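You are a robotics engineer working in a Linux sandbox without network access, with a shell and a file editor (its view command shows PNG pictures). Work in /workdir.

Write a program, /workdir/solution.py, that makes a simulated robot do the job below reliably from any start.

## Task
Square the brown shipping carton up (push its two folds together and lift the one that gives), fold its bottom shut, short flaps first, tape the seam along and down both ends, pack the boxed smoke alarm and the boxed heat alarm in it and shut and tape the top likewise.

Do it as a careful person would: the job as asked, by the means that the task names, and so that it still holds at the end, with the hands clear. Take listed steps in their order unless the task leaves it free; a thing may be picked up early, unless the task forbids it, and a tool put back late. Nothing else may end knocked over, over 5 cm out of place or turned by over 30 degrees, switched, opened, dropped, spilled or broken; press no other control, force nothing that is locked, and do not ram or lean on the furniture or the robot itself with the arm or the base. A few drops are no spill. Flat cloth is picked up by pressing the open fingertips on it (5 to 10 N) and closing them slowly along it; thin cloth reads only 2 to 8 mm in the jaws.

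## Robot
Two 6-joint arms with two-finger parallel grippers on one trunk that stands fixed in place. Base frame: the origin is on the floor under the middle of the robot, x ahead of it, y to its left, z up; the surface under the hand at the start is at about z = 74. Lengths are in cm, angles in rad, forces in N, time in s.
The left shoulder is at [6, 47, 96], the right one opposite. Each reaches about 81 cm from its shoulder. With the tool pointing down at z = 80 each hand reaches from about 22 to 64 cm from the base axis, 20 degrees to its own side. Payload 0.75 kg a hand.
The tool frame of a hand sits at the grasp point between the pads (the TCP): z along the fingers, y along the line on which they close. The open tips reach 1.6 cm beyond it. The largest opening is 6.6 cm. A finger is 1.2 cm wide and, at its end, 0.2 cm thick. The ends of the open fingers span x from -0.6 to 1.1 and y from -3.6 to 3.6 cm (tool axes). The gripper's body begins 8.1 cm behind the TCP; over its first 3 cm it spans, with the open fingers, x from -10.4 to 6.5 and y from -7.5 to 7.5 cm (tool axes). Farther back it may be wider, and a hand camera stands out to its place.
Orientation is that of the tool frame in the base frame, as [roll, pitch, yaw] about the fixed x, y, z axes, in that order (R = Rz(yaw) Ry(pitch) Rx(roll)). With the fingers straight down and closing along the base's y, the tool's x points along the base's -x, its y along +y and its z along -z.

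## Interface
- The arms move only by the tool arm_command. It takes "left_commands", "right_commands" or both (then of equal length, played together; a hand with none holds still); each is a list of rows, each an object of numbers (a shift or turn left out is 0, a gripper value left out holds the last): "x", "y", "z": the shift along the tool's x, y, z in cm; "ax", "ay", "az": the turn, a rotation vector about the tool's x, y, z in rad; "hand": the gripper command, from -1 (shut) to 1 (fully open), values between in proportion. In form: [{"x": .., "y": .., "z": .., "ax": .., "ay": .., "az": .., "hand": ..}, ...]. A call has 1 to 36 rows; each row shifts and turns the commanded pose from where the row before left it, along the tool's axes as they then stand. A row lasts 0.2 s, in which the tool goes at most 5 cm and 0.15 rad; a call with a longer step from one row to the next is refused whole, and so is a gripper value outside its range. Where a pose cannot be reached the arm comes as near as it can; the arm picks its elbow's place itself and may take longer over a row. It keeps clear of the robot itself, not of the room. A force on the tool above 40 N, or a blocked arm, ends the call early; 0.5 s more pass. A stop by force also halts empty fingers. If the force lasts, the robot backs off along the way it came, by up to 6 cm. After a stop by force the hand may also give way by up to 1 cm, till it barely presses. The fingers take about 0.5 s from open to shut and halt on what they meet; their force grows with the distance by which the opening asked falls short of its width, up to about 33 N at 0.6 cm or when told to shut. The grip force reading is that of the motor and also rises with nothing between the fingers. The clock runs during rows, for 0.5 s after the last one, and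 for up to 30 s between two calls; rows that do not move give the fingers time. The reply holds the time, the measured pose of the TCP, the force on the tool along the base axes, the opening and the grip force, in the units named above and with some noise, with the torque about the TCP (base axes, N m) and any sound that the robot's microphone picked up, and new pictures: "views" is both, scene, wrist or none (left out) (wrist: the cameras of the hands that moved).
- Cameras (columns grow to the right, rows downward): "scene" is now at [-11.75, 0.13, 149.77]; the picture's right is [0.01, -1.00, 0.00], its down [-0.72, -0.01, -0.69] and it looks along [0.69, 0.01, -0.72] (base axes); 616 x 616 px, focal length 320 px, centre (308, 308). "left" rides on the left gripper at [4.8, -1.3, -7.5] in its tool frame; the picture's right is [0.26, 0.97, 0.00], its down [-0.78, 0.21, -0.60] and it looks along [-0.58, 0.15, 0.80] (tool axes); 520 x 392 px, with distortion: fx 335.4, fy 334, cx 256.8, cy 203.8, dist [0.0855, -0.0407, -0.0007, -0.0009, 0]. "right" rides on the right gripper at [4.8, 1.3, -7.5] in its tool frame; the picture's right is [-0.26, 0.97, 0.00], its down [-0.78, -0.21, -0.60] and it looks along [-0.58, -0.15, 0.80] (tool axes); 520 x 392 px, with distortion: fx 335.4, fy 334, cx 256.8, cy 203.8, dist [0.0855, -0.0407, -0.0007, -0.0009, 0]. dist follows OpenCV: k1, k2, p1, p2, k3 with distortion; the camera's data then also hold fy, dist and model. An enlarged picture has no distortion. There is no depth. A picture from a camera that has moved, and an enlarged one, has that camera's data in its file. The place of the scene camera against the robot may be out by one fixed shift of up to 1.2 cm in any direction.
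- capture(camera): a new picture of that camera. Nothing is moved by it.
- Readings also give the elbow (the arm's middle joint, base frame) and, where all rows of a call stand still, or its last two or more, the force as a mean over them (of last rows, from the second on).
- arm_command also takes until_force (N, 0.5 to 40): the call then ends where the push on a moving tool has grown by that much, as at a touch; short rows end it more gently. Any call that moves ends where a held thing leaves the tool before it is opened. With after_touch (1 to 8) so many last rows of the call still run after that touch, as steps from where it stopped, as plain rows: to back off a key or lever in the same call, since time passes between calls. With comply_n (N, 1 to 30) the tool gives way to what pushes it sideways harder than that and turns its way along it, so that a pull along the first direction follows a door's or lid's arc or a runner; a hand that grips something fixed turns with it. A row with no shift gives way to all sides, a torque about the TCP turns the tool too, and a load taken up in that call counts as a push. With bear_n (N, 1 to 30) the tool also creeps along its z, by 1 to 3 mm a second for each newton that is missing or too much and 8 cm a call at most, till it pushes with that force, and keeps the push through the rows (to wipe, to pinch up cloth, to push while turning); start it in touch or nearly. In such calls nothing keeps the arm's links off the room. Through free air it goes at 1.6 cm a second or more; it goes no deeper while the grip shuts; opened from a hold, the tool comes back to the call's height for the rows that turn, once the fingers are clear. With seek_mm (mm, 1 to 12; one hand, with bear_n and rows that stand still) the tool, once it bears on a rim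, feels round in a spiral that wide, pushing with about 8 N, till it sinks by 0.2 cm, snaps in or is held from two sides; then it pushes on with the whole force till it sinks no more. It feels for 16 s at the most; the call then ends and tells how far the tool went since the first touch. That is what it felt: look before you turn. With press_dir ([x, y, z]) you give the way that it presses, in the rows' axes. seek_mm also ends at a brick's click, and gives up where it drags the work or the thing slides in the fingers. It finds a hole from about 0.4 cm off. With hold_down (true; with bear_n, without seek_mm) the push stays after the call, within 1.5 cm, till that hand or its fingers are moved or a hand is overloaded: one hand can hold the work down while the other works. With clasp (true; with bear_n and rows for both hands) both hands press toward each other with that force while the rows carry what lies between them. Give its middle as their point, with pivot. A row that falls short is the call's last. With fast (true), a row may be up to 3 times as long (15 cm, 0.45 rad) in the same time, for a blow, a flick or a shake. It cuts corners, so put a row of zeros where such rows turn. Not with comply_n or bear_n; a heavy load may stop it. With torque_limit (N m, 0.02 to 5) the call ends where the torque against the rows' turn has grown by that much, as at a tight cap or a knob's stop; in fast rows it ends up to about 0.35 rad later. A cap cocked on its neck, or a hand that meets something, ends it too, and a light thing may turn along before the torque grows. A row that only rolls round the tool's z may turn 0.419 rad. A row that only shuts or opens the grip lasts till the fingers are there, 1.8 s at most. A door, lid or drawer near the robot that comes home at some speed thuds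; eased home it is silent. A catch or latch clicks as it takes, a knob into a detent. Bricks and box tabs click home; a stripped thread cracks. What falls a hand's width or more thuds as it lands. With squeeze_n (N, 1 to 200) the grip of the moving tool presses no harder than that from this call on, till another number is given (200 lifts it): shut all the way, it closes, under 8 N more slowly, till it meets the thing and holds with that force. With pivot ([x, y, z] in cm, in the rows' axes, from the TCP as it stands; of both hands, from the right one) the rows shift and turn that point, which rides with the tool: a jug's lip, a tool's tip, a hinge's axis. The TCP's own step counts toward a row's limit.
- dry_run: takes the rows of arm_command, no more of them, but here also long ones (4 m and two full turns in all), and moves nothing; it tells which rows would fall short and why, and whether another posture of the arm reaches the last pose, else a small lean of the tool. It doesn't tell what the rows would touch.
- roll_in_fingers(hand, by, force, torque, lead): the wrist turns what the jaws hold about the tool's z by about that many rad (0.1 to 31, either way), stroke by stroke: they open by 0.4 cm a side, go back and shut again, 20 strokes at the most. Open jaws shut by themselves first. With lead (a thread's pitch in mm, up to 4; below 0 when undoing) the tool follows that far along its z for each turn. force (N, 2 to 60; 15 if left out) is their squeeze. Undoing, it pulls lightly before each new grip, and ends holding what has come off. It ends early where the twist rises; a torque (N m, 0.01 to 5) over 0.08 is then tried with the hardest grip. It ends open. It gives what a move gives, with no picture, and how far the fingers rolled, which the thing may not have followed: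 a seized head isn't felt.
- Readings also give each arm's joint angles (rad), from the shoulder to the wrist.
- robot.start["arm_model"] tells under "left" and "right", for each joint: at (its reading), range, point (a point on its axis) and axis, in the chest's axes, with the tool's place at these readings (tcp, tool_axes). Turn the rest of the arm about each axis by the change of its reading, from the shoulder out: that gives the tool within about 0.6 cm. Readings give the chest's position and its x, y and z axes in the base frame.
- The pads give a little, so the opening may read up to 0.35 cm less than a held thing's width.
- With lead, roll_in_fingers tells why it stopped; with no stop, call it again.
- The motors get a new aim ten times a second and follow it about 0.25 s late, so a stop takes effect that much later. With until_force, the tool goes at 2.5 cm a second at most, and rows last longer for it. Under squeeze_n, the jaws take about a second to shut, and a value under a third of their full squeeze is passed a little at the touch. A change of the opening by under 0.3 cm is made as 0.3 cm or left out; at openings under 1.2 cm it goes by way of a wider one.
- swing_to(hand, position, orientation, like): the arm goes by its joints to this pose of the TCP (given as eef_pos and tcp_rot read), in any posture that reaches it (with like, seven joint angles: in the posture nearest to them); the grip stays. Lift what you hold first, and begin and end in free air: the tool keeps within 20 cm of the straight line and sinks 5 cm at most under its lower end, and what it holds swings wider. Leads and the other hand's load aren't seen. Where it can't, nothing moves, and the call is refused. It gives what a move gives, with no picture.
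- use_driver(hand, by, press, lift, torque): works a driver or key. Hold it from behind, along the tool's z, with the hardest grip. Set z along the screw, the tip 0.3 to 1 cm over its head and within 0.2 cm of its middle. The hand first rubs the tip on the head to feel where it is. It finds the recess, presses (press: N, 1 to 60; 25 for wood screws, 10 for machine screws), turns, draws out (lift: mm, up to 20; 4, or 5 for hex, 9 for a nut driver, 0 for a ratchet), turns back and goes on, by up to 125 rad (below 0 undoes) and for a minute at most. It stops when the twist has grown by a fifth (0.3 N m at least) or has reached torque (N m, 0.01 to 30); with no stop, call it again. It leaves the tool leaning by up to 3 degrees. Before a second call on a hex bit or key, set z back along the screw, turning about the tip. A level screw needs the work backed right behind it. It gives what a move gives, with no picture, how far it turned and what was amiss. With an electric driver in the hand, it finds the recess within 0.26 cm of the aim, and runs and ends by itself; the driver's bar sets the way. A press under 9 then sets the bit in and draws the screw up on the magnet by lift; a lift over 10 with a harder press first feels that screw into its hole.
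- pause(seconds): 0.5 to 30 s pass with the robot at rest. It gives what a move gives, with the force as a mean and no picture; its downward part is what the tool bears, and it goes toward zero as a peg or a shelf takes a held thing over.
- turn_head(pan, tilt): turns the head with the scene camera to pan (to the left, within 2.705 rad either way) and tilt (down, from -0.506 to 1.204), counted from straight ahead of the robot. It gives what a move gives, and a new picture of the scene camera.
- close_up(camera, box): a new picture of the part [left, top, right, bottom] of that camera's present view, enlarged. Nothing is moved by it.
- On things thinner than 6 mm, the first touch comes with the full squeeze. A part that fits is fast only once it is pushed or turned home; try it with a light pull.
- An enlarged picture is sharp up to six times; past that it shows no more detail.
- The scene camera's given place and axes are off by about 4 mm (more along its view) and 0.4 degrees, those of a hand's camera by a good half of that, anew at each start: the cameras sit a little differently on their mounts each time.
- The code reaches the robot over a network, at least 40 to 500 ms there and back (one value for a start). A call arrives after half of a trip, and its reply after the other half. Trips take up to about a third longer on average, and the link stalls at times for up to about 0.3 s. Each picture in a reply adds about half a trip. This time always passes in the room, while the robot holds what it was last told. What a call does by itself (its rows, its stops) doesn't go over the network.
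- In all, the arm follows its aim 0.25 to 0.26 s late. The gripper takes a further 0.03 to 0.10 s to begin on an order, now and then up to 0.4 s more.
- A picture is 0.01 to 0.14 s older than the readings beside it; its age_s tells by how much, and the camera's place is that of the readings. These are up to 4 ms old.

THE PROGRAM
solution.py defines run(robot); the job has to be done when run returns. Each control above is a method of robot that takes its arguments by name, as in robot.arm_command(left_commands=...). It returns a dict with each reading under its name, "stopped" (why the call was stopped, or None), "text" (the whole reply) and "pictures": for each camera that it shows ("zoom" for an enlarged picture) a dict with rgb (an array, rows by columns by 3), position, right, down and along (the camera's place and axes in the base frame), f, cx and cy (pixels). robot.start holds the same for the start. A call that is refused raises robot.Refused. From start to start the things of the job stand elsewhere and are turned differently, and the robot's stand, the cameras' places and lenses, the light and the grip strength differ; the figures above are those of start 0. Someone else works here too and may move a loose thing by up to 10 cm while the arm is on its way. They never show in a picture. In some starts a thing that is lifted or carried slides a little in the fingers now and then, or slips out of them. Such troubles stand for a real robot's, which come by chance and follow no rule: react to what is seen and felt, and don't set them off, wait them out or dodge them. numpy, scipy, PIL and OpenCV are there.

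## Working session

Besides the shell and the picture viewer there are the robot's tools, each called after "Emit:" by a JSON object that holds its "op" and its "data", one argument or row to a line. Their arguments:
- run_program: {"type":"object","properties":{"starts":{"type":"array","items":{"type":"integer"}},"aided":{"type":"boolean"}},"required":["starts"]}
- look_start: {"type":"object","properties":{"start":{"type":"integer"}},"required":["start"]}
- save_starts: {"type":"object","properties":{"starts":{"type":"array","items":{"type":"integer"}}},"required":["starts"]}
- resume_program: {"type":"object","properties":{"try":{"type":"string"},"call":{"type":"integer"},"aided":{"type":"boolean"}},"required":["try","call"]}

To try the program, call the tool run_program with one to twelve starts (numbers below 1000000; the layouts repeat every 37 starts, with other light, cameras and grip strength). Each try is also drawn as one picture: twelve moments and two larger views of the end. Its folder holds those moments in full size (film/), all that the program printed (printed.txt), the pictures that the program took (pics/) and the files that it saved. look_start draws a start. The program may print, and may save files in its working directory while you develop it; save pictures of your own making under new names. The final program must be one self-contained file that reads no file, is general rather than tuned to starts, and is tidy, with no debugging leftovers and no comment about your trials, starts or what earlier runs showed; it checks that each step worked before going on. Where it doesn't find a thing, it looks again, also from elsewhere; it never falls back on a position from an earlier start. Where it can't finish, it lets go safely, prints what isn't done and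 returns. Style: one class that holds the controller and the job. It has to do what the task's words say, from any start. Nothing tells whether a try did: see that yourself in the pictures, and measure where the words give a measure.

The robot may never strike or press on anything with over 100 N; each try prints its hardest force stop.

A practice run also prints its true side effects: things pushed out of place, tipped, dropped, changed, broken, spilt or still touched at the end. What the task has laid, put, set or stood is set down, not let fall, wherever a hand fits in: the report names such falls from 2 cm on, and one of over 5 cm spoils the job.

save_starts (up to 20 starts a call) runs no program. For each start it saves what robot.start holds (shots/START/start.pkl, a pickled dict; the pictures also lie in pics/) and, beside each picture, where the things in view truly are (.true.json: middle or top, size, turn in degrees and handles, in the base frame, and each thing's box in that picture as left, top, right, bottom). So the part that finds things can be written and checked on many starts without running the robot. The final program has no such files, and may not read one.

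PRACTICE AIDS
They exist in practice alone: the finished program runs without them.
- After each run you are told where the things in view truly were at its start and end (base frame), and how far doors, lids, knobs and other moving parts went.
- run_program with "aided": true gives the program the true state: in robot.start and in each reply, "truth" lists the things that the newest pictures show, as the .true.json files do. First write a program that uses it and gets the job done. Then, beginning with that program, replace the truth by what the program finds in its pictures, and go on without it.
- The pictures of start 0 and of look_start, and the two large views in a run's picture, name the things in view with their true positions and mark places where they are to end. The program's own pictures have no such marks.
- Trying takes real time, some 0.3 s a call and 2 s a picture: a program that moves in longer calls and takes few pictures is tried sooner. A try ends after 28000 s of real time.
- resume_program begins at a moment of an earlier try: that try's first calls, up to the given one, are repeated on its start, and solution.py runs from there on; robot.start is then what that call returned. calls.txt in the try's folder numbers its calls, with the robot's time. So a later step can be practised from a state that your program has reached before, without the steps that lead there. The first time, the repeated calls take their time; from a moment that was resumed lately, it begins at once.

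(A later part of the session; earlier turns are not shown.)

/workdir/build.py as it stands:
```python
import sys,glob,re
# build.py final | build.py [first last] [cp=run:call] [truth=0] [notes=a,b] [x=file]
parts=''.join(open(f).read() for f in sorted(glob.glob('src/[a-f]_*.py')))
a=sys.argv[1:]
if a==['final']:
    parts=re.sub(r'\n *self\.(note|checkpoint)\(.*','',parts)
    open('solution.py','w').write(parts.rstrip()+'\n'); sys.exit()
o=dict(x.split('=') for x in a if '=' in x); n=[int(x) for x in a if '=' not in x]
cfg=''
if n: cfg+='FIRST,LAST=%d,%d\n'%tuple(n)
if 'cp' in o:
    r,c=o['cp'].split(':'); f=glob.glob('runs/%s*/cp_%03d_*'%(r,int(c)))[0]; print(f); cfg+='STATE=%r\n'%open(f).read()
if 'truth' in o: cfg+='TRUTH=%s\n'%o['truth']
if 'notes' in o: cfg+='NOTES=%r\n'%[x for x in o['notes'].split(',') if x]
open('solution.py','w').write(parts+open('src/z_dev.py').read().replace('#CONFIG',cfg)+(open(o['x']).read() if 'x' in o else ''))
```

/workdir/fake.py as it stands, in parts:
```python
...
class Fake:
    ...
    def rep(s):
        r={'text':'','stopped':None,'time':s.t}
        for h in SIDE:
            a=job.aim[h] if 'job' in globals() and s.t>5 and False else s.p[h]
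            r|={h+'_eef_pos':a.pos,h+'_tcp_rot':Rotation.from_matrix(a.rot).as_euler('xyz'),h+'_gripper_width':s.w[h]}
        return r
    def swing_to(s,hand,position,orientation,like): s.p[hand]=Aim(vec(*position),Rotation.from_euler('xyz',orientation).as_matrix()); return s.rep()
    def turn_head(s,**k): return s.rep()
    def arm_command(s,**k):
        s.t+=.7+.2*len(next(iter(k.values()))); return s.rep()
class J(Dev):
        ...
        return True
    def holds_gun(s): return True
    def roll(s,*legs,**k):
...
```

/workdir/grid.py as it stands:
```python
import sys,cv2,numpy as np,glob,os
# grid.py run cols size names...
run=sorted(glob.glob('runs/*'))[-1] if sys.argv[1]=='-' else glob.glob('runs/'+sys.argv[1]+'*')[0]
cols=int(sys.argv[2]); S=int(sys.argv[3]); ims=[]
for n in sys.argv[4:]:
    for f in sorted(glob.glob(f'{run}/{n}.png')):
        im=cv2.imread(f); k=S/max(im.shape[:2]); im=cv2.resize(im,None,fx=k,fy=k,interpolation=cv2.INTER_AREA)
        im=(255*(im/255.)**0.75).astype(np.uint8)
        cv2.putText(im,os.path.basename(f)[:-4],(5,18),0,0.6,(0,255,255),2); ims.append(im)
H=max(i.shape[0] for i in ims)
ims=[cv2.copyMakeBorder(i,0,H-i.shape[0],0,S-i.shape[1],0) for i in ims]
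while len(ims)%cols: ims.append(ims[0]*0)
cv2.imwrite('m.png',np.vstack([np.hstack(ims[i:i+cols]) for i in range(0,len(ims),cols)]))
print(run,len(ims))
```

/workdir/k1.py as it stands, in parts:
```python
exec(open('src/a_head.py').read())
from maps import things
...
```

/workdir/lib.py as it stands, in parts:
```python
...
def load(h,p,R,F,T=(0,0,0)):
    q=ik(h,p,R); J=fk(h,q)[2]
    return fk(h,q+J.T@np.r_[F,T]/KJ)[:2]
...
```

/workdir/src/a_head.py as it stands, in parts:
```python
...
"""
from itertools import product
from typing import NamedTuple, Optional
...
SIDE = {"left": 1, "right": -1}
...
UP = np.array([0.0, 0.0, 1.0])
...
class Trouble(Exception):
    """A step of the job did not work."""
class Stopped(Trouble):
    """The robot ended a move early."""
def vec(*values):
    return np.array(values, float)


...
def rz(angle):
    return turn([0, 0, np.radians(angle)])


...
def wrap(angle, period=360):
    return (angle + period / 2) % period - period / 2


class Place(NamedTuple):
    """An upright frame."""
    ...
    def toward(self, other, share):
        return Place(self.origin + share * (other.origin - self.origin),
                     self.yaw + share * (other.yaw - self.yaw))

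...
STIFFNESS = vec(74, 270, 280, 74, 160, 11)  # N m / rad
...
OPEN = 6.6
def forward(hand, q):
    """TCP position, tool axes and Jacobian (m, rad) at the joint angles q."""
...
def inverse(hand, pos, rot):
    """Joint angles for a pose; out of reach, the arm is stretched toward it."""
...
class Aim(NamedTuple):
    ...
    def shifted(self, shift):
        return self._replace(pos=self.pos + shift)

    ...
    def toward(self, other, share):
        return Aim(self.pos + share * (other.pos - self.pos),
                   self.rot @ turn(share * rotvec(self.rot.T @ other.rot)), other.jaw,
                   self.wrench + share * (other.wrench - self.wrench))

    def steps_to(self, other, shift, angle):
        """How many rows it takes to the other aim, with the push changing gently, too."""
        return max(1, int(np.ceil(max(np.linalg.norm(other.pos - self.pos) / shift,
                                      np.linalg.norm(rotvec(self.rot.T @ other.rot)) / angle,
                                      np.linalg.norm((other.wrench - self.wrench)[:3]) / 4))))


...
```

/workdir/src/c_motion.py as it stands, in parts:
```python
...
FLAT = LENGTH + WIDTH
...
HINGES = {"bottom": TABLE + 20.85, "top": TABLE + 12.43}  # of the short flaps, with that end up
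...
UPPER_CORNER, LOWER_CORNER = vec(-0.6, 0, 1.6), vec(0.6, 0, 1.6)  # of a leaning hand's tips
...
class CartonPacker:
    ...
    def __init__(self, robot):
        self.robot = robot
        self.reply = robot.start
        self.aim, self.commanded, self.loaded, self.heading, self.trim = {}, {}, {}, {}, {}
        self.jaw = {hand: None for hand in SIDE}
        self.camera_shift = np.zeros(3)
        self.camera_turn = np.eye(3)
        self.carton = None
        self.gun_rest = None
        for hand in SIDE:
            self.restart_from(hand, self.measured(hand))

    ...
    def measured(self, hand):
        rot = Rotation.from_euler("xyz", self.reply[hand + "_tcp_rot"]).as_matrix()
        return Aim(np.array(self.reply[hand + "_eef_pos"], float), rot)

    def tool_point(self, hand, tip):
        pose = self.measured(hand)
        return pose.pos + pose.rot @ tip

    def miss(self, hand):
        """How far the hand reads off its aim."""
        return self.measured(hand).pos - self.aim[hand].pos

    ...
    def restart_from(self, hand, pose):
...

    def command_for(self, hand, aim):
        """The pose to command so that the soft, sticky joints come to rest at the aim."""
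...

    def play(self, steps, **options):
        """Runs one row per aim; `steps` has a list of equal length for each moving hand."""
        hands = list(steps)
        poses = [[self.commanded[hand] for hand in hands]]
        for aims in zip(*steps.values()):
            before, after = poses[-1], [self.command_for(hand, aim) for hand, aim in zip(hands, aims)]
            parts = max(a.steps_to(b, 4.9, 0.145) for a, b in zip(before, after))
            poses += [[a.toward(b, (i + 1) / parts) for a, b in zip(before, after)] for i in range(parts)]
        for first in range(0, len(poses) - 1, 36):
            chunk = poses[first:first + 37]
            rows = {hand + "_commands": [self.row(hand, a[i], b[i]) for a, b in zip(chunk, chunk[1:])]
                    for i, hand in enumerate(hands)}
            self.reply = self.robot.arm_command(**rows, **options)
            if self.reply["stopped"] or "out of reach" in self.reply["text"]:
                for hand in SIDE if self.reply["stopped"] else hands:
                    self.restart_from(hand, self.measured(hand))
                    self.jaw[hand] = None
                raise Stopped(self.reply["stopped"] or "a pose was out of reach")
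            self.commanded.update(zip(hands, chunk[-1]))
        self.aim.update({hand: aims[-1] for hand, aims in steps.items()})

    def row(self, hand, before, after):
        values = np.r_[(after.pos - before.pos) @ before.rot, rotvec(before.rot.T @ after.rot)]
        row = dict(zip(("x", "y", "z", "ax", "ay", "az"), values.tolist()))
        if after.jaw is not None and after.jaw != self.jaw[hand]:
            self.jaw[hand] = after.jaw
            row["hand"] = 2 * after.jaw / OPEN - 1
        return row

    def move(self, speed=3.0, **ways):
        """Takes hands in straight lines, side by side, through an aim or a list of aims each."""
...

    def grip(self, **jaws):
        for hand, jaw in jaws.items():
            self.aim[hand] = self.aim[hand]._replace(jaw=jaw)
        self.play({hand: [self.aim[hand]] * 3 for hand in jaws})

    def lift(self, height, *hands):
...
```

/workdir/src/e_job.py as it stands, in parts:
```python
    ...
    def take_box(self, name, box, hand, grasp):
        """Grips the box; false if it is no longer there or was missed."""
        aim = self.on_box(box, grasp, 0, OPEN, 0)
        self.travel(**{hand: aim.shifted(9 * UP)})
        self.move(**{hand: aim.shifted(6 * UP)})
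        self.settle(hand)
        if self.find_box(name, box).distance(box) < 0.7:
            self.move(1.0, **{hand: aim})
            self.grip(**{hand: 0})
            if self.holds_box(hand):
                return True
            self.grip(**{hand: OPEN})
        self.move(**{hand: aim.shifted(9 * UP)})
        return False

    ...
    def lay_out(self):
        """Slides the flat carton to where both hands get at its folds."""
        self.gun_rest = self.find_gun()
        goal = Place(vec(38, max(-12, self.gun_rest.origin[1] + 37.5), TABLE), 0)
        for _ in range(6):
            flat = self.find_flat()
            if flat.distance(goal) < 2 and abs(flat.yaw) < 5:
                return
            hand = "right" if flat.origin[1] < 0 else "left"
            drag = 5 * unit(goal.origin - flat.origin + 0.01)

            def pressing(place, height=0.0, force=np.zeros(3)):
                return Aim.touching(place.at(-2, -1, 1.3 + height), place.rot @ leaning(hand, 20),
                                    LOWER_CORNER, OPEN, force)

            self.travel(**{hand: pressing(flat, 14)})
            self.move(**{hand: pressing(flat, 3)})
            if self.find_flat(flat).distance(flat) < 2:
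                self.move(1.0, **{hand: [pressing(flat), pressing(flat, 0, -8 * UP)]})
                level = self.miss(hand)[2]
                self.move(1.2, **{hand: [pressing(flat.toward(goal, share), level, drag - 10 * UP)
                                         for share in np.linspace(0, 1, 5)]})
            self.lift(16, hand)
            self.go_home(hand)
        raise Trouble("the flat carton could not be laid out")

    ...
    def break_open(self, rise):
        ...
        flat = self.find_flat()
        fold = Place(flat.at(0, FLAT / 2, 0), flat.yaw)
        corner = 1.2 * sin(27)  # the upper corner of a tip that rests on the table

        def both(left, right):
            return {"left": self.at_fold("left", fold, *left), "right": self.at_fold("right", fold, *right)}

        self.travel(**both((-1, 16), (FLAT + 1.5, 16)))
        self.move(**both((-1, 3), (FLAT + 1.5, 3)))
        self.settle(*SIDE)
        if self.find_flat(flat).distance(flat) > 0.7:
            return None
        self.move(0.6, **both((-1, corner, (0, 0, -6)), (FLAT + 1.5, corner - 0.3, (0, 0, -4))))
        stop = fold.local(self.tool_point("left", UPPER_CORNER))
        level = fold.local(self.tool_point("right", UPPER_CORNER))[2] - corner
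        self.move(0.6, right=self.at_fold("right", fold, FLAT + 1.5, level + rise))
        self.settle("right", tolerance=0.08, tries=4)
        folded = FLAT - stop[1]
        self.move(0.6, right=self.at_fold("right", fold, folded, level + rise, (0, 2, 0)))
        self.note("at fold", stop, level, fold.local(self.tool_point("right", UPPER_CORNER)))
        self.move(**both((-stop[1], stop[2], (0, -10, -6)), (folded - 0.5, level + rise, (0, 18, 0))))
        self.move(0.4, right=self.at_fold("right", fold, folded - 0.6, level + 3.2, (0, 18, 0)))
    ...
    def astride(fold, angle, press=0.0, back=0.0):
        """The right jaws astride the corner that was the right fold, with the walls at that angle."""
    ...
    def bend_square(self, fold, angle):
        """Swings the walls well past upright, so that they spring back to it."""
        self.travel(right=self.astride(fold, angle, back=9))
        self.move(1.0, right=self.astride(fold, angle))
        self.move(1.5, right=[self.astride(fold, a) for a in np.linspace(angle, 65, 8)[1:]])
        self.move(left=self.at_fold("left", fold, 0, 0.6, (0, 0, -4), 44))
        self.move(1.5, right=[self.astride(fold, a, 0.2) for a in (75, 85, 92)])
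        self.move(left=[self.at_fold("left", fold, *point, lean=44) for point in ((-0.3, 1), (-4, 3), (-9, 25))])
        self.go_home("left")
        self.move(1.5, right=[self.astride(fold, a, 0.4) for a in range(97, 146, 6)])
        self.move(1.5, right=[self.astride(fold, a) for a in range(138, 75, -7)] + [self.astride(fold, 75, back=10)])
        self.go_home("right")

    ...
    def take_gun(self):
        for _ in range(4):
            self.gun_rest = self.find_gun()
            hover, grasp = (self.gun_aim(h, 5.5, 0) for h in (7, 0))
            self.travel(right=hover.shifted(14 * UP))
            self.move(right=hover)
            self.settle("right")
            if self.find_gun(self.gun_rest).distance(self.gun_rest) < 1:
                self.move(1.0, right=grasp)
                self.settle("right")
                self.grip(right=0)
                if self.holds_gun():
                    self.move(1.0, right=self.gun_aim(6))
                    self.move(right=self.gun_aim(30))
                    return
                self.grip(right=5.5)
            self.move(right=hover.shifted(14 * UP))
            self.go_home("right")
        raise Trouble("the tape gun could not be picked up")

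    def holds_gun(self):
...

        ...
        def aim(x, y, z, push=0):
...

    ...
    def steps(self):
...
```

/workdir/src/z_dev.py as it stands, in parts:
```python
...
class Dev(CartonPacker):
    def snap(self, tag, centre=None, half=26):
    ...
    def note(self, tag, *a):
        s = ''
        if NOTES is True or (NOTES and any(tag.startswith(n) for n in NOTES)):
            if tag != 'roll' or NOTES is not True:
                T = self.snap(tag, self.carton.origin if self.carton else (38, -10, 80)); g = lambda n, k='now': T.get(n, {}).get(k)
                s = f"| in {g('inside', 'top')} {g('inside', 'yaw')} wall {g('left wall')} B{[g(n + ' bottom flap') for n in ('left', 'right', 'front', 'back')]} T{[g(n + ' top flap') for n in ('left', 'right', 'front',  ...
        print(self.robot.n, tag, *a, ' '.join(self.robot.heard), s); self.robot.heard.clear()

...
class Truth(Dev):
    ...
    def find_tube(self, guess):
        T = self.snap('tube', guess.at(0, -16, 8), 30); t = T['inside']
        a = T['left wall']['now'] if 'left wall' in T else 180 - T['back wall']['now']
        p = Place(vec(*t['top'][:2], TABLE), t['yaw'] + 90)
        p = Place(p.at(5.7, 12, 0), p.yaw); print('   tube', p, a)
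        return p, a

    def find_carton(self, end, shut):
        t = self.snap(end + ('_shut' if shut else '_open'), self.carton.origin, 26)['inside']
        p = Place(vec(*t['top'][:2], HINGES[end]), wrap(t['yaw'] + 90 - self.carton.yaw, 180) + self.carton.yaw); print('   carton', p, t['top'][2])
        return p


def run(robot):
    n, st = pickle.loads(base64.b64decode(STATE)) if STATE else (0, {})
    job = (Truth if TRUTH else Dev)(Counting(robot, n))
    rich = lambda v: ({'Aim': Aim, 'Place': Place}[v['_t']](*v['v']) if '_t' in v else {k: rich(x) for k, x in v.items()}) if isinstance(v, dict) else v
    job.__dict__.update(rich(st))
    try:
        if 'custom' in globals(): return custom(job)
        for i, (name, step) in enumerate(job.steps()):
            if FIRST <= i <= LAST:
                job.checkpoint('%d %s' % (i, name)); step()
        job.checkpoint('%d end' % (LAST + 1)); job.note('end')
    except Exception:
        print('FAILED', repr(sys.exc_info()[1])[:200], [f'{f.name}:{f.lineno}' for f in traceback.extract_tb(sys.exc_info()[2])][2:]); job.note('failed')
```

```bash
cd /workdir && python3 - <<'E'
s=open('src/c_motion.py').read()
s=s.replace('''    def grip(self''','''    def touch_down(self, *hands):
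        """Lowers hands until they rest on something, and aims them at where they rest."""
        for _ in range(9):
            free = [hand for hand in hands if self.miss(hand)[2] < 0.33]
            if not free:
                self.aim.update({hand: self.aim[hand].shifted(self.miss(hand)[2] * UP) for hand in hands})
                return
            self.move(0.21, **{hand: self.aim[hand].shifted(-0.4 * UP) for hand in free})
        raise Trouble("a hand found nothing to rest on")

    def grip(self''')
open('src/c_motion.py','w').write(s)
s=open('src/e_job.py').read()
s=s.replace('''        self.move(**both((-1, 3), (FLAT + 1.5, 3)))
''','''        self.move(2.0, **both((-1, 1.7), (FLAT + 1.5, 1.7)))
''')
s=s.replace('''        self.move(0.6, **both((-1, corner, (0, 0, -6)), (FLAT + 1.5, corner - 0.3, (0, 0, -4))))
''','''        self.touch_down(*SIDE)
''')
s=s.replace('''                self.move(1.0, **{hand: [pressing(flat), pressing(flat, 0, -8 * UP)]})
                level = self.miss(hand)[2]
''','''                self.move(0.5, **{hand: pressing(flat, 0.5)})
                self.touch_down(hand)
                level = self.aim[hand].pos[2] - pressing(flat).pos[2]
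''')
open('src/e_job.py','w').write(s)
E
python3 build.py 2 4 cp=052:44
```

```text
runs/052_start15/cp_044_2_squaring_the_carton_up.b64
```

Emit:
{"op": "resume_program", "data": {
  "try": "052_start15",
  "call": 44,
  "aided": true
}}

```text
start 15: the program ran to its end; ended at 125 s after 30 calls; force stops 1, the hardest at 44 N; side effects: sh smoke is still touched; sh heat is still touched; picture: runs/055_start15/film.png
truly, at the start (base frame, cm): brown shipping carton middle [42.2, -13.6, 74.2], turned -95.0 degrees; boxed smoke alarm middle [35.0, 18.5, 79.2], turned -89.0 degrees; brown shipping carton inside top [36.5, -13.0, 82.8], turned -95.0 degrees; boxed heat alarm middle [52.0, 17.8, 79.2], turned -13.0 degrees; brown shipping carton left bottom flap middle [32.3, -9.1, 74.9], turned to 0.0 degrees (shut 90.0, open 0.0); brown shipping carton front bottom flap middle [31.6, -12.5, 74.2], turned to 0.0 degrees (shut 90.0, open 0.0); brown shipping carton left wall middle [42.5, -10.1, 74.9], turned to 2.0 degrees (shut 90.0, open 0.0); brown shipping carton back bottom flap middle [30.0, -29.5, 75.2], turned to 0.0 degrees (shut 90.0, open 0.0); brown shipping carton back wall middle [40.6, -30.5, 75.2], turned to 178.0 degrees (shut 90.0, open 0.0); brown shipping carton left top flap middle [52.7, -11.0, 74.9], turned to 0.0 degrees (shut 90.0, open 0.0); brown shipping carton front top flap middle [52.8, -14.6, 74.2], turned to 0.0 degrees (shut 90.0, open 0.0); brown shipping carton back top flap middle [51.2, -31.5, 75.2], turned to 0.0 degrees (shut 90.0, open 0.0)
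truly, at the end (base frame, cm): brown shipping carton middle [39.0, -3.6, 74.2], turned -93.0 degrees; boxed smoke alarm middle [-1.2, 0.2, 88.5], turned -90.0 degrees; brown shipping carton inside top [33.3, -3.3, 82.8], turned -93.0 degrees; boxed heat alarm middle [9.7, 0.8, 88.5], turned 90.0 degrees; brown shipping carton left wall middle [39.2, -0.1, 74.9], turned to 2.0 degrees (shut 90.0, open 0.0); brown shipping carton right wall middle [37.8, -24.1, 74.5], turned to 2.0 degrees (shut 90.0, open 0.0); brown shipping carton left bottom flap middle [29.0, 0.5, 74.9], turned to 0.0 degrees (shut 90.0, open 0.0); brown shipping carton back wall middle [38.0, -20.6, 75.2], turned to 178.0 degrees (shut 90.0, open 0.0); brown shipping carton left top flap middle [49.4, -0.7, 74.9], turned to 0.0 degrees (shut 90.0, open 0.0); brown shipping carton right bottom flap middle [27.6, -23.5, 74.5], turned to -0.0 degrees (shut 90.0, open 0.0); brown shipping carton right top flap middle [48.0, -24.7, 74.5], turned to -0.0 degrees (shut 90.0, open 0.0); brown shipping carton front bottom flap middle [28.4, -3.0, 74.2], turned to 0.1 degrees (shut 90.0, open 0.0); brown shipping carton front top flap middle [49.6, -4.2, 74.2], turned to 0.0 degrees (shut 90.0, open 0.0); brown shipping carton back bottom flap middle [27.4, -19.9, 75.2], turned to 0.0 degrees (shut 90.0, open 0.0); brown shipping carton back top flap middle [48.6, -21.2, 75.2], turned to 0.0 degrees (shut 90.0, open 0.0); red tape gun middle [42.4, -53.8, 76.9], turned 5.0 degrees
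truly, parts that move: brown shipping carton left bottom flap turns from 90 (shut) to 0 (open) degrees: 0 at the start, 0 to 0 on the way, 0 at the end; brown shipping carton front bottom flap turns from 90 (shut) to 0 (open) degrees: 0 at the start, 0 to 0.1 on the way, 0.1 at the end; brown shipping carton left wall turns from 90 (shut) to 0 (open) degrees: 2 at the start, 2 to 2 on the way, 2 at the end; brown shipping carton back bottom flap turns from 90 (shut) to 0 (open) degrees: 0 at the start, 0 to 0 on the way, 0 at the end; brown shipping carton back wall turns from 90 (shut) to 0 (open) degrees: 178 at the start, 178 to 178 on the way, 178 at the end; brown shipping carton left top flap turns from 90 (shut) to 0 (open) degrees: 0 at the start, 0 to 0 on the way, 0 at the end; brown shipping carton front top flap turns from 90 (shut) to 0 (open) degrees: 0 at the start, 0 to 0 on the way, 0 at the end; brown shipping carton back top flap turns from 90 (shut) to 0 (open) degrees: 0 at the start, 0 to 0 on the way, 0 at the end
== 44 t=83 2 squaring the carton up
  TEXT 72 stopped in row 2 (right hand): the force on the tool passed its limit at 44 N (the readings are from after the stop); the commanded pose is now the measured one
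FAILED Stopped('stopped in row 2 (right hand): the force on the tool passed its limit at 44 N (the readings are from after the stop); the commanded pose is now the measured one') ['break_open:525', 'touch_down:349', 'move:310', 'play:290']
74 failed  | in [33.3, -3.3, 82.8] -93.0 wall 2.0 B[0, -0, 0.1, 0] T[0, -, 0, 0]
```

```bash
cd /workdir && python3 - <<'E'
s=open('src/c_motion.py').read()
i=s.index("    def touch_down"); j=s.index("    def grip(self")
s=s[:i]+'''    def felt(self, hand):
        """The force on the hand beyond the one it is aimed to exert, judged by how its joints are bent."""
        aim, pose = self.aim[hand], self.measured(hand)
        q = inverse(hand, pose.pos, pose.rot)
        bent = q - inverse(hand, aim.pos, aim.rot)
        return np.linalg.lstsq(forward(hand, q)[2][:3].T / STIFFNESS[:, None], bent, rcond=None)[0]

    def touch_down(self, *hands):
        """Lowers hands until they rest on something, and aims them at where they rest."""
        for _ in range(16):
            self.note("td", *[np.r_[self.tool_point(h, LOWER_CORNER)[2], self.miss(h)[2], self.felt(h)[2], self.reply[h + "_force"][2]] for h in hands])
            free = [hand for hand in hands if self.felt(hand)[2] < 7 and self.miss(hand)[2] < 0.5]
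            if not free:
                self.aim.update({hand: self.aim[hand].shifted(self.miss(hand)[2] * UP) for hand in hands})
                return
            self.move(0.11, **{hand: self.aim[hand].shifted(-0.2 * UP) for hand in free})
        raise Trouble("a hand found nothing to rest on")

'''+s[j:]
open('src/c_motion.py','w').write(s)
s=open('src/z_dev.py').read()
s=s.replace("if tag != 'roll' or","if tag not in ('roll', 'td') or")
open('src/z_dev.py','w').write(s)
E
python3 build.py 2 4 cp=052:44
```

```text
runs/052_start15/cp_044_2_squaring_the_carton_up.b64
```

Emit:
{"op": "resume_program", "data": {
  "try": "052_start15",
  "call": 44,
  "aided": true
}}

```text
start 15: the program ran to its end; ended at 168 s after 57 calls; force stops 0; side effects: shipper right is still touched; shipper back is still touched; shipper left is still touched; sh smoke is still touched; sh heat is still touched; picture: runs/056_start15/film.png
truly, at the start (base frame, cm): brown shipping carton middle [42.2, -13.6, 74.2], turned -95.0 degrees; boxed smoke alarm middle [35.0, 18.5, 79.2], turned -89.0 degrees; brown shipping carton inside top [36.5, -13.0, 82.8], turned -95.0 degrees; boxed heat alarm middle [52.0, 17.8, 79.2], turned -13.0 degrees; brown shipping carton left bottom flap middle [32.3, -9.1, 74.9], turned to 0.0 degrees (shut 90.0, open 0.0); brown shipping carton front bottom flap middle [31.6, -12.5, 74.2], turned to 0.0 degrees (shut 90.0, open 0.0); brown shipping carton left wall middle [42.5, -10.1, 74.9], turned to 2.0 degrees (shut 90.0, open 0.0); brown shipping carton back bottom flap middle [30.0, -29.5, 75.2], turned to 0.0 degrees (shut 90.0, open 0.0); brown shipping carton back wall middle [40.6, -30.5, 75.2], turned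 to 178.0 degrees (shut 90.0, open 0.0); brown shipping carton left top flap middle [52.7, -11.0, 74.9], turned to 0.0 degrees (shut 90.0, open 0.0); brown shipping carton front top flap middle [52.8, -14.6, 74.2], turned to 0.0 degrees (shut 90.0, open 0.0); brown shipping carton back top flap middle [51.2, -31.5, 75.2], turned to 0.0 degrees (shut 90.0, open 0.0)
truly, at the end (base frame, cm): brown shipping carton middle [39.4, -2.6, 74.5], turned -91.0 degrees; boxed smoke alarm middle [-1.2, 0.2, 88.5], turned -90.0 degrees; boxed heat alarm middle [9.7, 0.8, 88.5], turned 90.0 degrees; brown shipping carton left wall middle [39.6, 9.7, 83.5], turned to 92.2 degrees (shut 90.0, open 0.0); brown shipping carton right wall middle [39.1, -14.6, 82.9], turned to 92.2 degrees (shut 90.0, open 0.0); brown shipping carton left bottom flap middle [29.4, 9.9, 83.5], turned to 0.0 degrees (shut 90.0, open 0.0); brown shipping carton back wall middle [39.4, -2.4, 91.9], turned to 87.8 degrees (shut 90.0, open 0.0); brown shipping carton left top flap middle [49.9, 9.5, 83.5], turned to 0.0 degrees (shut 90.0, open 0.0); brown shipping carton right bottom flap middle [28.9, -14.4, 82.9], turned to -0.0 degrees (shut 90.0, open 0.0); brown shipping carton right top flap middle [49.4, -14.9, 82.8], turned to -0.0 degrees (shut 90.0, open 0.0); brown shipping carton back bottom flap middle [28.8, -2.1, 91.9], turned to 0.0 degrees (shut 90.0, open 0.0); brown shipping carton back top flap middle [50.0, -2.6, 91.8], turned to 0.0 degrees (shut 90.0, open 0.0); brown shipping carton front bottom flap middle [28.7, -2.4, 74.5], turned to 0.1 degrees (shut 90.0, open 0.0); brown shipping carton front top flap middle [50.0, -2.8, 74.6], turned to 1.2 degrees (shut 90.0, open 0.0);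 carton leaflet middle [72.9, -21.8, 87.3], turned -92.0 degrees; red tape gun middle [42.4, -53.8, 76.9], turned 5.0 degrees
truly, parts that move: brown shipping carton left bottom flap turns from 90 (shut) to 0 (open) degrees: 0 at the start, 0 to 0 on the way, 0 at the end; brown shipping carton front bottom flap turns from 90 (shut) to 0 (open) degrees: 0 at the start, 0 to 0.1 on the way, 0.1 at the end; brown shipping carton left wall turns from 90 (shut) to 0 (open) degrees: 2 at the start, 2 to 92.2 on the way, 92.2 at the end; brown shipping carton back bottom flap turns from 90 (shut) to 0 (open) degrees: 0 at the start, 0 to 0 on the way, 0 at the end; brown shipping carton back wall turns from 90 (shut) to 0 (open) degrees: 178 at the start, 87.8 to 178 on the way, 87.8 at the end; brown shipping carton left top flap turns from 90 (shut) to 0 (open) degrees: 0 at the start, 0 to 0 on the way, 0 at the end; brown shipping carton front top flap turns from 90 (shut) to 0 (open) degrees: 0 at the start, 0 to 1.2 on the way, 1.2 at the end; brown shipping carton back top flap turns from 90 (shut) to 0 (open) degrees: 0 at the start, 0 to 0 on the way, 0 at the end
== 44 t=83 2 squaring the carton up
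52 td [75.73 -0.07 -2.39  3.4 ]  
53 td [75.56 -0.04 -1.14  5.8 ]  
54 td [75.54  0.14  2.78 11.2 ]  
55 td [75.53  0.33  7.83 13.1 ]  
68 td [75.09 -0.06 -1.94 -6.3 ] [75.12 -0.03 -3.06 -4.9 ]  
69 td [75.03  0.08 -3.9   3.7 ] [75.02  0.07 -1.55  5.2 ]  
70 td [74.79  0.04 -2.31  4.1 ] [74.77  0.02 -3.42  4.4 ]  
71 td [74.55 -0.   -1.98  5.3 ] [74.61  0.06 -1.73  3.7 ]  
72 td [74.39  0.04 -0.61  5.3 ] [74.41  0.06 -1.87  4.5 ]  
73 td [74.21  0.06 -0.62  4.5 ] [74.29  0.14  0.73 10.7 ]  
74 td [74.12  0.17  1.15  8.4 ] [74.27  0.32  6.9  19.  ]  
75 td [74.11  0.36  4.73 11.7 ] [74.26  0.51 13.55 25.1 ]  
76 td [74.1   0.55  8.78 17.4 ] [74.25  0.5  13.22 25.3 ]  
83 at fold [0.16 0.85 0.65] 0.2542588332811363 [ -0.03 -39.94   1.23]  | in [32.8, -2.7, 83] -91.0 wall 2.0 B[0, -0, 0.1, 0] T[0, -, 0.1, 0]
87 lifted [0.78 1.2  0.66] [  0.08 -39.18   3.51]  | in [33, -2.1, 82.9] -92.0 wall 10.0 B[0, -0, 0.1, 0] T[0, -, 0.1, 0]
90 swung [  0.39 -35.16  13.05]  | in [32.9, -2, 83] -92.0 wall 46.4 B[0, -0, 0.1, 0] T[0, -, 0.1, 0]
   tube Place(origin=array([39.02,  9.49, 74.  ]), yaw=-2.0) 12.5
  TEXT 99 stopped in row 6 (right hand): the held thing left the tool; the commanded pose is now the measured one
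FAILED Stopped('stopped in row 6 (right hand): the held thing left the tool; the commanded pose is now the measured one') ['bend_square:579', 'move:310', 'play:290']
101 failed  | in [33.7, -2.7, 83.2] -91.0 wall 92.2 B[0, -0, 0.1, 0] T[0, -0, 1.2, 0]
```

```bash
cd /workdir && python3 - <<'E'
s=open('src/c_motion.py').read()
i=s.index("    def play("); j=s.index("    def row(self")
s=s[:i]+'''    def play(self, steps):
        """Runs one row per aim; `steps` has a list of equal length for each moving hand."""
        hands = list(steps)
        poses, sources = [[self.commanded[hand] for hand in hands]], []
        for index, aims in enumerate(zip(*steps.values())):
            before, after = poses[-1], [self.command_for(hand, aim) for hand, aim in zip(hands, aims)]
            parts = max(a.steps_to(b, 4.9, 0.145) for a, b in zip(before, after))
            poses += [[a.toward(b, (i + 1) / parts) for a, b in zip(before, after)] for i in range(parts)]
            sources += [index] * parts
        for first in range(0, len(sources), 36):
            chunk = poses[first:first + 37]
            self.reply = self.robot.arm_command(**{
                hand + "_commands": [self.row(hand, a[i], b[i]) for a, b in zip(chunk, chunk[1:])]
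                for i, hand in enumerate(hands)})
            if self.reply["stopped"] or "out of reach" in self.reply["text"]:
                row = re.search(r"row (\\d+)", self.reply["stopped"] or "")
                done = sources[min(first + int(row.group(1)), len(sources) - 1)] if row else 0
                rest = {hand: aims[done:] for hand, aims in steps.items()}
                return self.after_stop(rest)
            self.commanded.update(zip(hands, chunk[-1]))
        self.aim.update({hand: aims[-1] for hand, aims in steps.items()})

    def after_stop(self, rest):
        """Goes on if the jaws merely lost touch with something that they were pushing."""
        reason, aims = self.reply["stopped"], dict(self.aim)
        for hand in SIDE if reason else rest:
            self.restart_from(hand, self.measured(hand))
            self.jaw[hand] = None
        if not reason or "left the tool" not in reason or (self.gripping and f"({self.gripping} hand)" in reason):
            raise Stopped(reason or "a pose was out of reach")
        count = len(next(iter(rest.values())))
        self.play({hand: rest.get(hand, [aims[hand]] * count) for hand in SIDE})

'''+s[j:]
s=s.replace("        self.carton = None\n","        self.gripping = None  # the hand that has a box or the gun\n        self.carton = None\n")
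s=s.replace('''            self.note("td", *[np.r_[self.tool_point(h, LOWER_CORNER)[2], self.miss(h)[2], self.felt(h)[2], self.reply[h + "_force"][2]] for h in hands])\n''','')
s=s.replace("self.felt(hand)[2] < 7 and self.miss(hand)[2] < 0.5","self.felt(hand)[2] < 5 and self.miss(hand)[2] < 0.45")
s=s.replace('''    def grip(self, **jaws):
        for hand, jaw in jaws.items():
            self.aim[hand] = self.aim[hand]._replace(jaw=jaw)
        self.play({hand: [self.aim[hand]] * 3 for hand in jaws})
''','''    def grip(self, hand):
        self.play({hand: [self.aim[hand]._replace(jaw=0)] * 3})
        self.gripping = hand

    def release(self, hand, jaw=OPEN):
        self.gripping = None
        self.play({hand: [self.aim[hand]._replace(jaw=jaw)] * 3})
''')
open('src/c_motion.py','w').write(s)
s=open('src/e_job.py').read()
s=s.replace("self.grip(**{hand: 0})","self.grip(hand)").replace("self.grip(**{hand: OPEN})","self.release(hand)").replace("self.grip(right=0)",'self.grip("right")').replace("self.grip(right=5.5)",'self.release("right", 5.5)')
s=s.replace("both((-1, 1.7), (FLAT + 1.5, 1.7))","both((-1, 1.4), (FLAT + 1.5, 1.4))")
open('src/e_job.py','w').write(s)
s=open('src/a_head.py').read()
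s=s.replace("from itertools","import re\nfrom itertools")
open('src/a_head.py','w').write(s)
E
python3 build.py 2 4 cp=052:44
```

```text
runs/052_start15/cp_044_2_squaring_the_carton_up.b64
```

Emit:
{"op": "resume_program", "data": {
  "try": "052_start15",
  "call": 44,
  "aided": true
}}

```text
start 15: the program ran to its end; ended at 218 s after 73 calls; force stops 0; side effects: sh smoke is still touched; sh heat is still touched; picture: runs/057_start15/film.png
truly, at the start (base frame, cm): brown shipping carton middle [42.2, -13.6, 74.2], turned -95.0 degrees; boxed smoke alarm middle [35.0, 18.5, 79.2], turned -89.0 degrees; brown shipping carton inside top [36.5, -13.0, 82.8], turned -95.0 degrees; boxed heat alarm middle [52.0, 17.8, 79.2], turned -13.0 degrees; brown shipping carton left bottom flap middle [32.3, -9.1, 74.9], turned to 0.0 degrees (shut 90.0, open 0.0); brown shipping carton front bottom flap middle [31.6, -12.5, 74.2], turned to 0.0 degrees (shut 90.0, open 0.0); brown shipping carton left wall middle [42.5, -10.1, 74.9], turned to 2.0 degrees (shut 90.0, open 0.0); brown shipping carton back bottom flap middle [30.0, -29.5, 75.2], turned to 0.0 degrees (shut 90.0, open 0.0); brown shipping carton back wall middle [40.6, -30.5, 75.2], turned to 178.0 degrees (shut 90.0, open 0.0); brown shipping carton left top flap middle [52.7, -11.0, 74.9], turned to 0.0 degrees (shut 90.0, open 0.0); brown shipping carton front top flap middle [52.8, -14.6, 74.2], turned to 0.0 degrees (shut 90.0, open 0.0); brown shipping carton back top flap middle [51.2, -31.5, 75.2], turned to 0.0 degrees (shut 90.0, open 0.0)
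truly, at the end (base frame, cm): brown shipping carton middle [29.4, -6.8, 88.9], turned -89.0 degrees; boxed smoke alarm middle [-1.2, 0.2, 88.5], turned -90.0 degrees; boxed heat alarm middle [9.8, 0.8, 88.5], turned 90.0 degrees; brown shipping carton right bottom flap middle [38.3, -19.1, 99.1], turned to -0.0 degrees (shut 90.0, open 0.0); brown shipping carton right wall middle [38.3, -19.1, 88.9], turned to 87.3 degrees (shut 90.0, open 0.0); brown shipping carton front bottom flap middle [29.4, -6.8, 99.5], turned to 0.1 degrees (shut 90.0, open 0.0); brown shipping carton left bottom flap middle [37.8, 5.2, 99.1], turned to 0.0 degrees (shut 90.0, open 0.0); brown shipping carton back bottom flap middle [46.7, -7.1, 99.5], turned to 0.0 degrees (shut 90.0, open 0.0); brown shipping carton right top flap middle [38.3, -19.1, 78.7], turned to -0.0 degrees (shut 90.0, open 0.0); red tape gun middle [42.4, -53.8, 76.9], turned 5.0 degrees; brown shipping carton left wall middle [37.8, 5.2, 88.9], turned to 87.3 degrees (shut 90.0, open 0.0); brown shipping carton back wall middle [46.7, -7.1, 88.9], turned to 92.7 degrees (shut 90.0, open 0.0)
truly, parts that move: brown shipping carton left bottom flap turns from 90 (shut) to 0 (open) degrees: 0 at the start, 0 to 0 on the way, 0 at the end; brown shipping carton front bottom flap turns from 90 (shut) to 0 (open) degrees: 0 at the start, 0 to 0.1 on the way, 0.1 at the end; brown shipping carton left wall turns from 90 (shut) to 0 (open) degrees: 2 at the start, 2 to 135 on the way, 87.3 at the end; brown shipping carton back bottom flap turns from 90 (shut) to 0 (open) degrees: 0 at the start, 0 to 0 on the way, 0 at the end; brown shipping carton back wall turns from 90 (shut) to 0 (open) degrees: 178 at the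 start, 45 to 178 on the way, 92.7 at the end; brown shipping carton left top flap turns from 90 (shut) to 0 (open) degrees: 0 at the start, 0 to 0 on the way, 0 at the end; brown shipping carton front top flap turns from 90 (shut) to 0 (open) degrees: 0 at the start, 0 to 0.8 on the way, 0.8 at the end; brown shipping carton back top flap turns from 90 (shut) to 0 (open) degrees: 0 at the start, 0 to 1.5 on the way, 0.5 at the end
== 44 t=83 2 squaring the carton up
79 at fold [-0.07  1.02  0.67] 0.27566220795308427 [ -0.   -39.85   1.21]  | in [32.5, -2.5, 82.9] -90.0 wall 2.0 B[0, -, 0.1, 0] T[0, -, 0.1, 0]
83 lifted [0.56 1.29 0.66] [ -0.02 -39.1    3.55]  | in [32.6, -2.1, 82.9] -91.0 wall 10.2 B[0, -0, 0.1, 0] T[0, -, 0.1, 0]
86 swung [  0.46 -35.21  13.18]  | in [32.6, -2.1, 83] -91.0 wall 46.9 B[0, -0, 0.1, 0] T[0, -, 0.1, 0]
   tube Place(origin=array([38.41,  9.7 , 74.  ]), yaw=-1.0) 13.1
   tube Place(origin=array([39.51,  8.2 , 74.  ]), yaw=-1.0) 79.7
== 102 t=180 3 standing the carton bottom up
109 aloft  | in [38.1, -7, 98.9] -89.0 wall 87.1 B[0, -0, 0.1, 0] T[0, -0, 0.1, 0]
== 113 t=216 4 folding the bottom shut
FAILED KeyError('inside') ['fold_shut:735', 'find_carton:958']
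117 failed  | in - - wall 87.3 B[0, -0, 0.1, 0] T[-, -0, -, -]
```

```bash
cd /workdir && python3 - <<'E'
s=open('src/z_dev.py').read()
i=s.index("    def find_carton"); j=s.index("def run(robot)")
s=s[:i]+'''    def find_carton(self, end, shut):
        p = true_carton(self.snap(end + ('_shut' if shut else '_open'), self.carton.origin, 26), self.carton)
        p = Place(np.r_[p.origin[:2], HINGES[end]], p.yaw); print('   carton', p.origin, round(p.yaw, 1))
        return p


def true_carton(T, guess):
    yaws = [np.degrees(np.arctan2(t['axis'][1], t['axis'][0])) for n, t in T.items() if 'flap' in n and n[0] in 'fb']
    yaws = yaws or [np.degrees(np.arctan2(t['axis'][1], t['axis'][0])) + 90 for n, t in T.items() if 'flap' in n]
    yaw = guess.yaw + np.mean([wrap(y + 90 - guess.yaw, 180) for y in yaws])
    walls = {n: np.array(T[n]['centre']) for n in ('left wall', 'right wall', 'back wall', 'brown shipping carton') if n in T}
    for a, b in (('left wall', 'right wall'), ('back wall', 'brown shipping carton')):
        if a in walls and b in walls: return Place((walls[a] + walls[b]) / 2, yaw)
    cs = []
    for n, w in walls.items():
        d = rz(yaw) @ (vec(0, 12.17, 0) if n[0] in 'lr' else vec(8.67, 0, 0))
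        cs.append(min((w + d, w - d), key=lambda c: np.linalg.norm((c - guess.origin)[:2])))
    return Place(np.mean(cs, axis=0), yaw)


'''+s[j:]
s=s.replace('''s = f"| in {g('inside', 'top')} {g('inside', 'yaw')} wall''','''try: c = true_carton(T, self.carton); c = f"{c.origin.round(1)} {c.yaw:.0f}"
                except Exception: c = ''
                s = f"| {c} wall''')
s=s.replace('''30); t = T['inside']''','''30); t = T['inside']''')
open('src/z_dev.py','w').write(s)
s=open('src/e_job.py').read()
s=s.replace("[self.astride(fold, a) for a in range(138, 75, -7)] + [self.astride(fold, 75, back=10)]","[self.astride(fold, a) for a in range(138, 85, -7)] + [self.astride(fold, 84, back=10)]")
s=s.replace("for a in range(97, 146, 6)])\n","for a in range(97, 146, 6)])\n        self.reply = self.robot.pause(seconds=3)\n")
open('src/e_job.py','w').write(s)
s=open('fake.py').read()
s=s.replace("    def turn_head(s","    def pause(s,**k): return s.rep()\n    def turn_head(s").replace("    def holds_gun(s)","    def touch_down(s,*h): pass\n    def holds_gun(s)")
open('fake.py','w').write(s)
E
python3 build.py 4 5 cp=057:113
```

```text
runs/057_start15/cp_113_4_folding_the_bottom_shut.b64
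```

Emit:
{"op": "resume_program", "data": {
  "try": "057_start15",
  "call": 113,
  "aided": true
}}

```text
start 15: the program ran to its end; ended at 266 s after 32 calls; force stops 0; side effects: shipper right bottom is still touched; sh smoke is still touched; sh heat is still touched; picture: runs/058_start15/film.png
truly, at the start (base frame, cm): brown shipping carton middle [42.2, -13.6, 74.2], turned -95.0 degrees; boxed smoke alarm middle [35.0, 18.5, 79.2], turned -89.0 degrees; brown shipping carton inside top [36.5, -13.0, 82.8], turned -95.0 degrees; boxed heat alarm middle [52.0, 17.8, 79.2], turned -13.0 degrees; brown shipping carton left bottom flap middle [32.3, -9.1, 74.9], turned to 0.0 degrees (shut 90.0, open 0.0); brown shipping carton front bottom flap middle [31.6, -12.5, 74.2], turned to 0.0 degrees (shut 90.0, open 0.0); brown shipping carton left wall middle [42.5, -10.1, 74.9], turned to 2.0 degrees (shut 90.0, open 0.0); brown shipping carton back bottom flap middle [30.0, -29.5, 75.2], turned to 0.0 degrees (shut 90.0, open 0.0); brown shipping carton back wall middle [40.6, -30.5, 75.2], turned to 178.0 degrees (shut 90.0, open 0.0); brown shipping carton left top flap middle [52.7, -11.0, 74.9], turned to 0.0 degrees (shut 90.0, open 0.0); brown shipping carton front top flap middle [52.8, -14.6, 74.2], turned to 0.0 degrees (shut 90.0, open 0.0); brown shipping carton back top flap middle [51.2, -31.5, 75.2], turned to 0.0 degrees (shut 90.0, open 0.0)
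truly, at the end (base frame, cm): brown shipping carton middle [36.0, -8.8, 88.9], turned -121.0 degrees; boxed smoke alarm middle [-1.2, 0.2, 88.5], turned -90.0 degrees; brown shipping carton inside top [43.4, -13.2, 94.6], turned -121.0 degrees; boxed heat alarm middle [9.8, 0.8, 88.5], turned 90.0 degrees; brown shipping carton right bottom flap middle [39.3, -20.3, 94.0], turned to 100.7 degrees (shut 90.0, open 0.0); brown shipping carton front bottom flap middle [36.0, -8.9, 99.5], turned to 1.2 degrees (shut 90.0, open 0.0); brown shipping carton right wall middle [37.1, -23.9, 88.9], turned to 88.7 degrees (shut 90.0, open 0.0); brown shipping carton left bottom flap middle [47.6, -6.1, 97.0], turned to 59.4 degrees (shut 90.0, open 0.0); brown shipping carton back bottom flap middle [50.8, -18.0, 99.5], turned to -1.3 degrees (shut 90.0, open 0.0); brown shipping carton left wall middle [49.6, -2.9, 88.9], turned to 88.7 degrees (shut 90.0, open 0.0); brown shipping carton back wall middle [50.7, -18.0, 88.9], turned to 91.3 degrees (shut 90.0, open 0.0); brown shipping carton right top flap middle [37.1, -23.9, 78.7], turned to -0.0 degrees (shut 90.0, open 0.0); brown shipping carton front top flap middle [35.9, -8.8, 78.3], turned to -1.0 degrees (shut 90.0, open 0.0); brown shipping carton left top flap middle [49.6, -2.9, 78.7], turned to 0.0 degrees (shut 90.0, open 0.0); carton leaflet middle [72.9, -21.8, 87.3], turned -92.0 degrees; red tape gun middle [42.4, -53.8, 76.9], turned 5.0 degrees
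truly, parts that move: brown shipping carton left bottom flap turns from 90 (shut) to 0 (open) degrees: 0 at the start, 0 to 103.6 on the way, 59.4 at the end; brown shipping carton front bottom flap turns from 90 (shut) to 0 (open) degrees: 0 at the start, -1.5 to 4.1 on the way, 1.2 at the end; brown shipping carton left wall turns from 90 (shut) to 0 (open) degrees: 2 at the start, 2 to 135 on the way, 88.7 at the end; brown shipping carton back bottom flap turns from 90 (shut) to 0 (open) degrees: 0 at the start, -1.5 to 4.6 on the way, -1.3 at the end; brown shipping carton back wall turns from 90 (shut) to 0 (open) degrees: 178 at the start, 45 to 178 on the way, 91.3 at the end; brown shipping carton left top flap turns from 90 (shut) to 0 (open) degrees: 0 at the start, 0 to 0 on the way, 0 at the end; brown shipping carton front top flap turns from 90 (shut) to 0 (open) degrees: 0 at the start, -3 to 0.8 on the way, -1 at the end; brown shipping carton back top flap turns from 90 (shut) to 0 (open) degrees: 0 at the start, 0 to 10.1 on the way, 0.9 at the end
== 113 t=216 4 folding the bottom shut
   carton [38.05 -6.95 94.85] 1.1
122 short  | [38.  -6.6 88.9] 2 wall 87.7 B[102.3, 106.8, -1.5, -1.5] T[0, -0, 0.8, 0.2]
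125 wedge  | [38.  -6.5 88.9] 2 wall 87.7 B[103.4, 104.7, -1.5, -1.5] T[0, -0, 0.8, 0.3]
130 near  | [43.  -7.7 88.8] -10 wall 92.2 B[99.6, 97.9, 3.7, 4.6] T[0, -0, -2.8, 10.1]
134 near shut  | [44.2 -9.  88.9] -16 wall 88.1 B[59.7, 60.1, 1.2, 1.2] T[0, -0, -2.9, 3.2]
139 far shut  | [ 42.8 -12.5  88.9] -26 wall 87.7 B[59.4, 99, -1, -1.4] T[0, -0, -1.3, 1]
   carton [ 43.4  -13.45  94.85] -30.7
== 143 t=264 5 taping the bottom
FAILED Trouble('the left hand cannot reach [46. -4. 97.]') ['tape:838', 'swivel:663', 'move_both:327', 'move:324', 'play:280', 'command_for:265']
145 failed  | [ 43.4 -13.4  88.9] -31 wall 88.8 B[59.4, 100.6, 1.2, -1.3] T[0, -0, -1, 0.9]
```

```bash
cd /workdir && python3 grid.py - 3 500 'g122*' 'g125*' 'g130*'
```

```text
runs/058_start15 3
```

View /workdir/m.png

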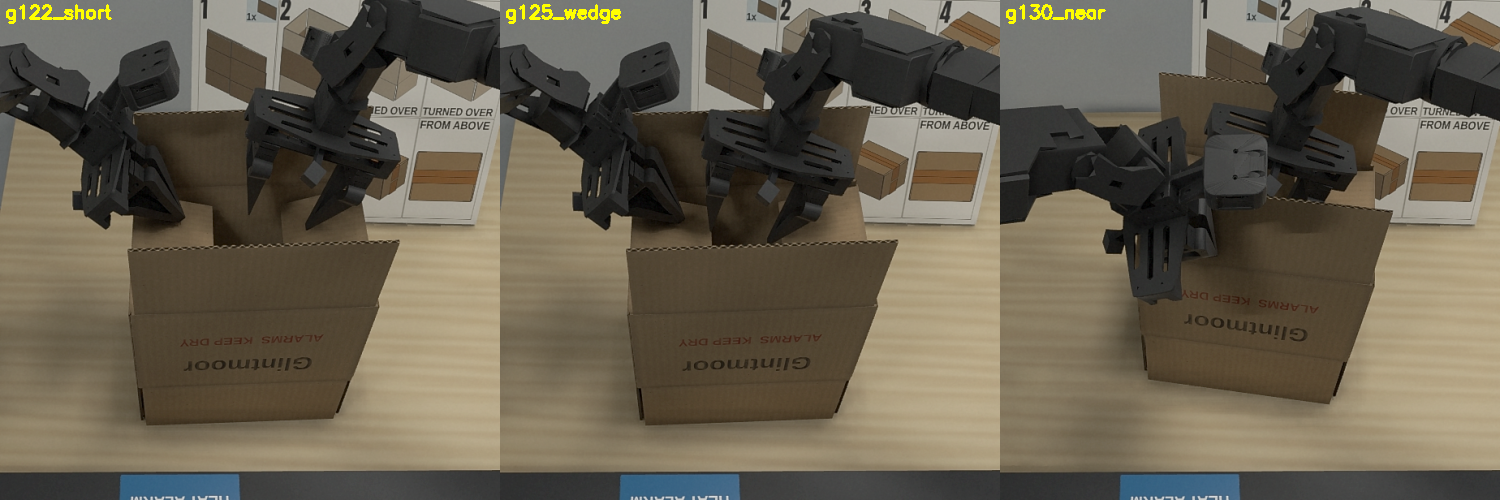

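```bash
cd /workdir && cut -c1-200 runs/037_start15/printed.txt | head -16; python3 - <<'E'
exec(open('src/a_head.py').read())
import json,glob
np.set_printoptions(precision=2,suppress=True)
for f in ['runs/037_start15/g%s.json'%k for k in '1234']+glob.glob('runs/058*/g125*.json')+glob.glob('runs/058*/g130*.json'):
    D=json.load(open(f)); d=D['read']
    print(f[-14:],*[(d[h+'_eef_pos']+Rotation.from_euler('xyz',d[h+'_tcp_rot']).as_matrix()@[0,0,1.6],d[h+'_force']) for h in SIDE])
for t in D['truth']:
    if 'bottom' in t['name']: print({k:v for k,v in t.items() if k in('name','centre','pivot','handles','now')})
E
```

```text
00 [27.5, -7.3, 88.9] -85.0 81.9 B [-0.0, 0.0, 0.1, 0.0] T [0.5, 0.8]
enter left [0.83 0.71]
enter right [ 0.86 -0.06]
0 [28.1, -8.5, 88.9] -84.0 88.0 B [92.6, 105.9, -1.2, -0.9] T [0.9, 2.8]
1 [28.3, -7.9, 88.9] -83.0 87.8 B [93.8, 107.1, -1.2, -0.9] T [0.9, 2.6]
2 [28.2, -7.8, 88.9] -83.0 87.8 B [96.5, 106.4, -1.2, -0.9] T [1.0, 2.3]
3 [28.8, -8.1, 88.9] -84.0 88.5 B [94.7, 106.2, 15.2, -0.9] T [0.8, 3.5]
4 [28.9, -8.1, 88.9] -84.0 88.5 B [94.4, 106.0, 43.0, -0.9] T [0.4, 4.0]
5 [30.2, -6.8, 88.9] -95.0 88.9 B [87.7, 85.4, 41.9, -0.9] T [-1.4, 3.6]
6 [29.8, -6.5, 88.9] -95.0 88.5 B [90.0, 90.0, 90.3, -0.9] T [0.9, 1.2]
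enter right [0.46 0.29]
7 [29.1, -6.6, 88.9] -97.0 88.5 B [90.0, 90.0, 90.3, 90.3] T [3.7, -1.0]
(array([39.3,  4.2, 88.9]), array([ 36.2, -20. ,  88.9]), array([29.1, -6.6, 88.9]), array([46.3, -9.2, 88.9]))
tart15/g1.json (array([38.83, -0.52, 94.74]), [0.8, -1.1, 6.1]) (array([40.02, -6.74, 92.65]), [-10.3, -10.6, 0.1])
tart15/g2.json (array([ 25.4 ,  -4.95, 101.47]), [-2.7, 9.6, -2.5]) (array([39.95, -6.57, 92.65]), [-5.3, -5.5, 1.2])
tart15/g3.json (array([ 29.2 ,  -4.72, 101.13]), [-9.8, 8.5, 3.0]) (array([40.5 , -6.93, 92.71]), [-1.6, -6.5, 1.5])
tart15/g4.json (array([31.43, -5.14, 99.42]), [-5.7, -3.3, 9.0]) (array([40.63, -6.95, 92.74]), [-2.0, -4.4, 1.2])
125_wedge.json (array([42.66,  0.26, 94.62]), [1.3, -1.2, 7.7]) (array([42.4 , -5.82, 92.63]), [-5.8, -5.5, 2.3])
g130_near.json (array([34.67, -3.21, 97.27]), [-5.9, -1.7, 7.7]) (array([43.08, -6.05, 92.82]), [-0.3, -2.8, 3.0])
{'name': 'brown shipping carton front bottom flap', 'centre': [34.8, -6.6, 99.5], 'handles': [[35.7, -2.8, 103.0]], 'pivot': [34.5, -6.6, 95.2], 'now': 3.7}
{'name': 'brown shipping carton left bottom flap', 'centre': [44.6, 0.1, 94.0], 'handles': [[46.9, -3.7, 93.4]], 'pivot': [45.2, 4.3, 94.8], 'now': 99.6}
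{'name': 'brown shipping carton right bottom flap', 'centre': [41.6, -15.5, 94.2], 'handles': [[39.4, -11.7, 93.7]], 'pivot': [41.0, -19.7, 94.8], 'now': 97.9}
{'name': 'brown shipping carton back bottom flap', 'centre': [51.4, -8.8, 99.4], 'handles': [[50.5, -12.6, 102.9]], 'pivot': [51.7, -8.9, 95.1], 'now': 4.6}
```

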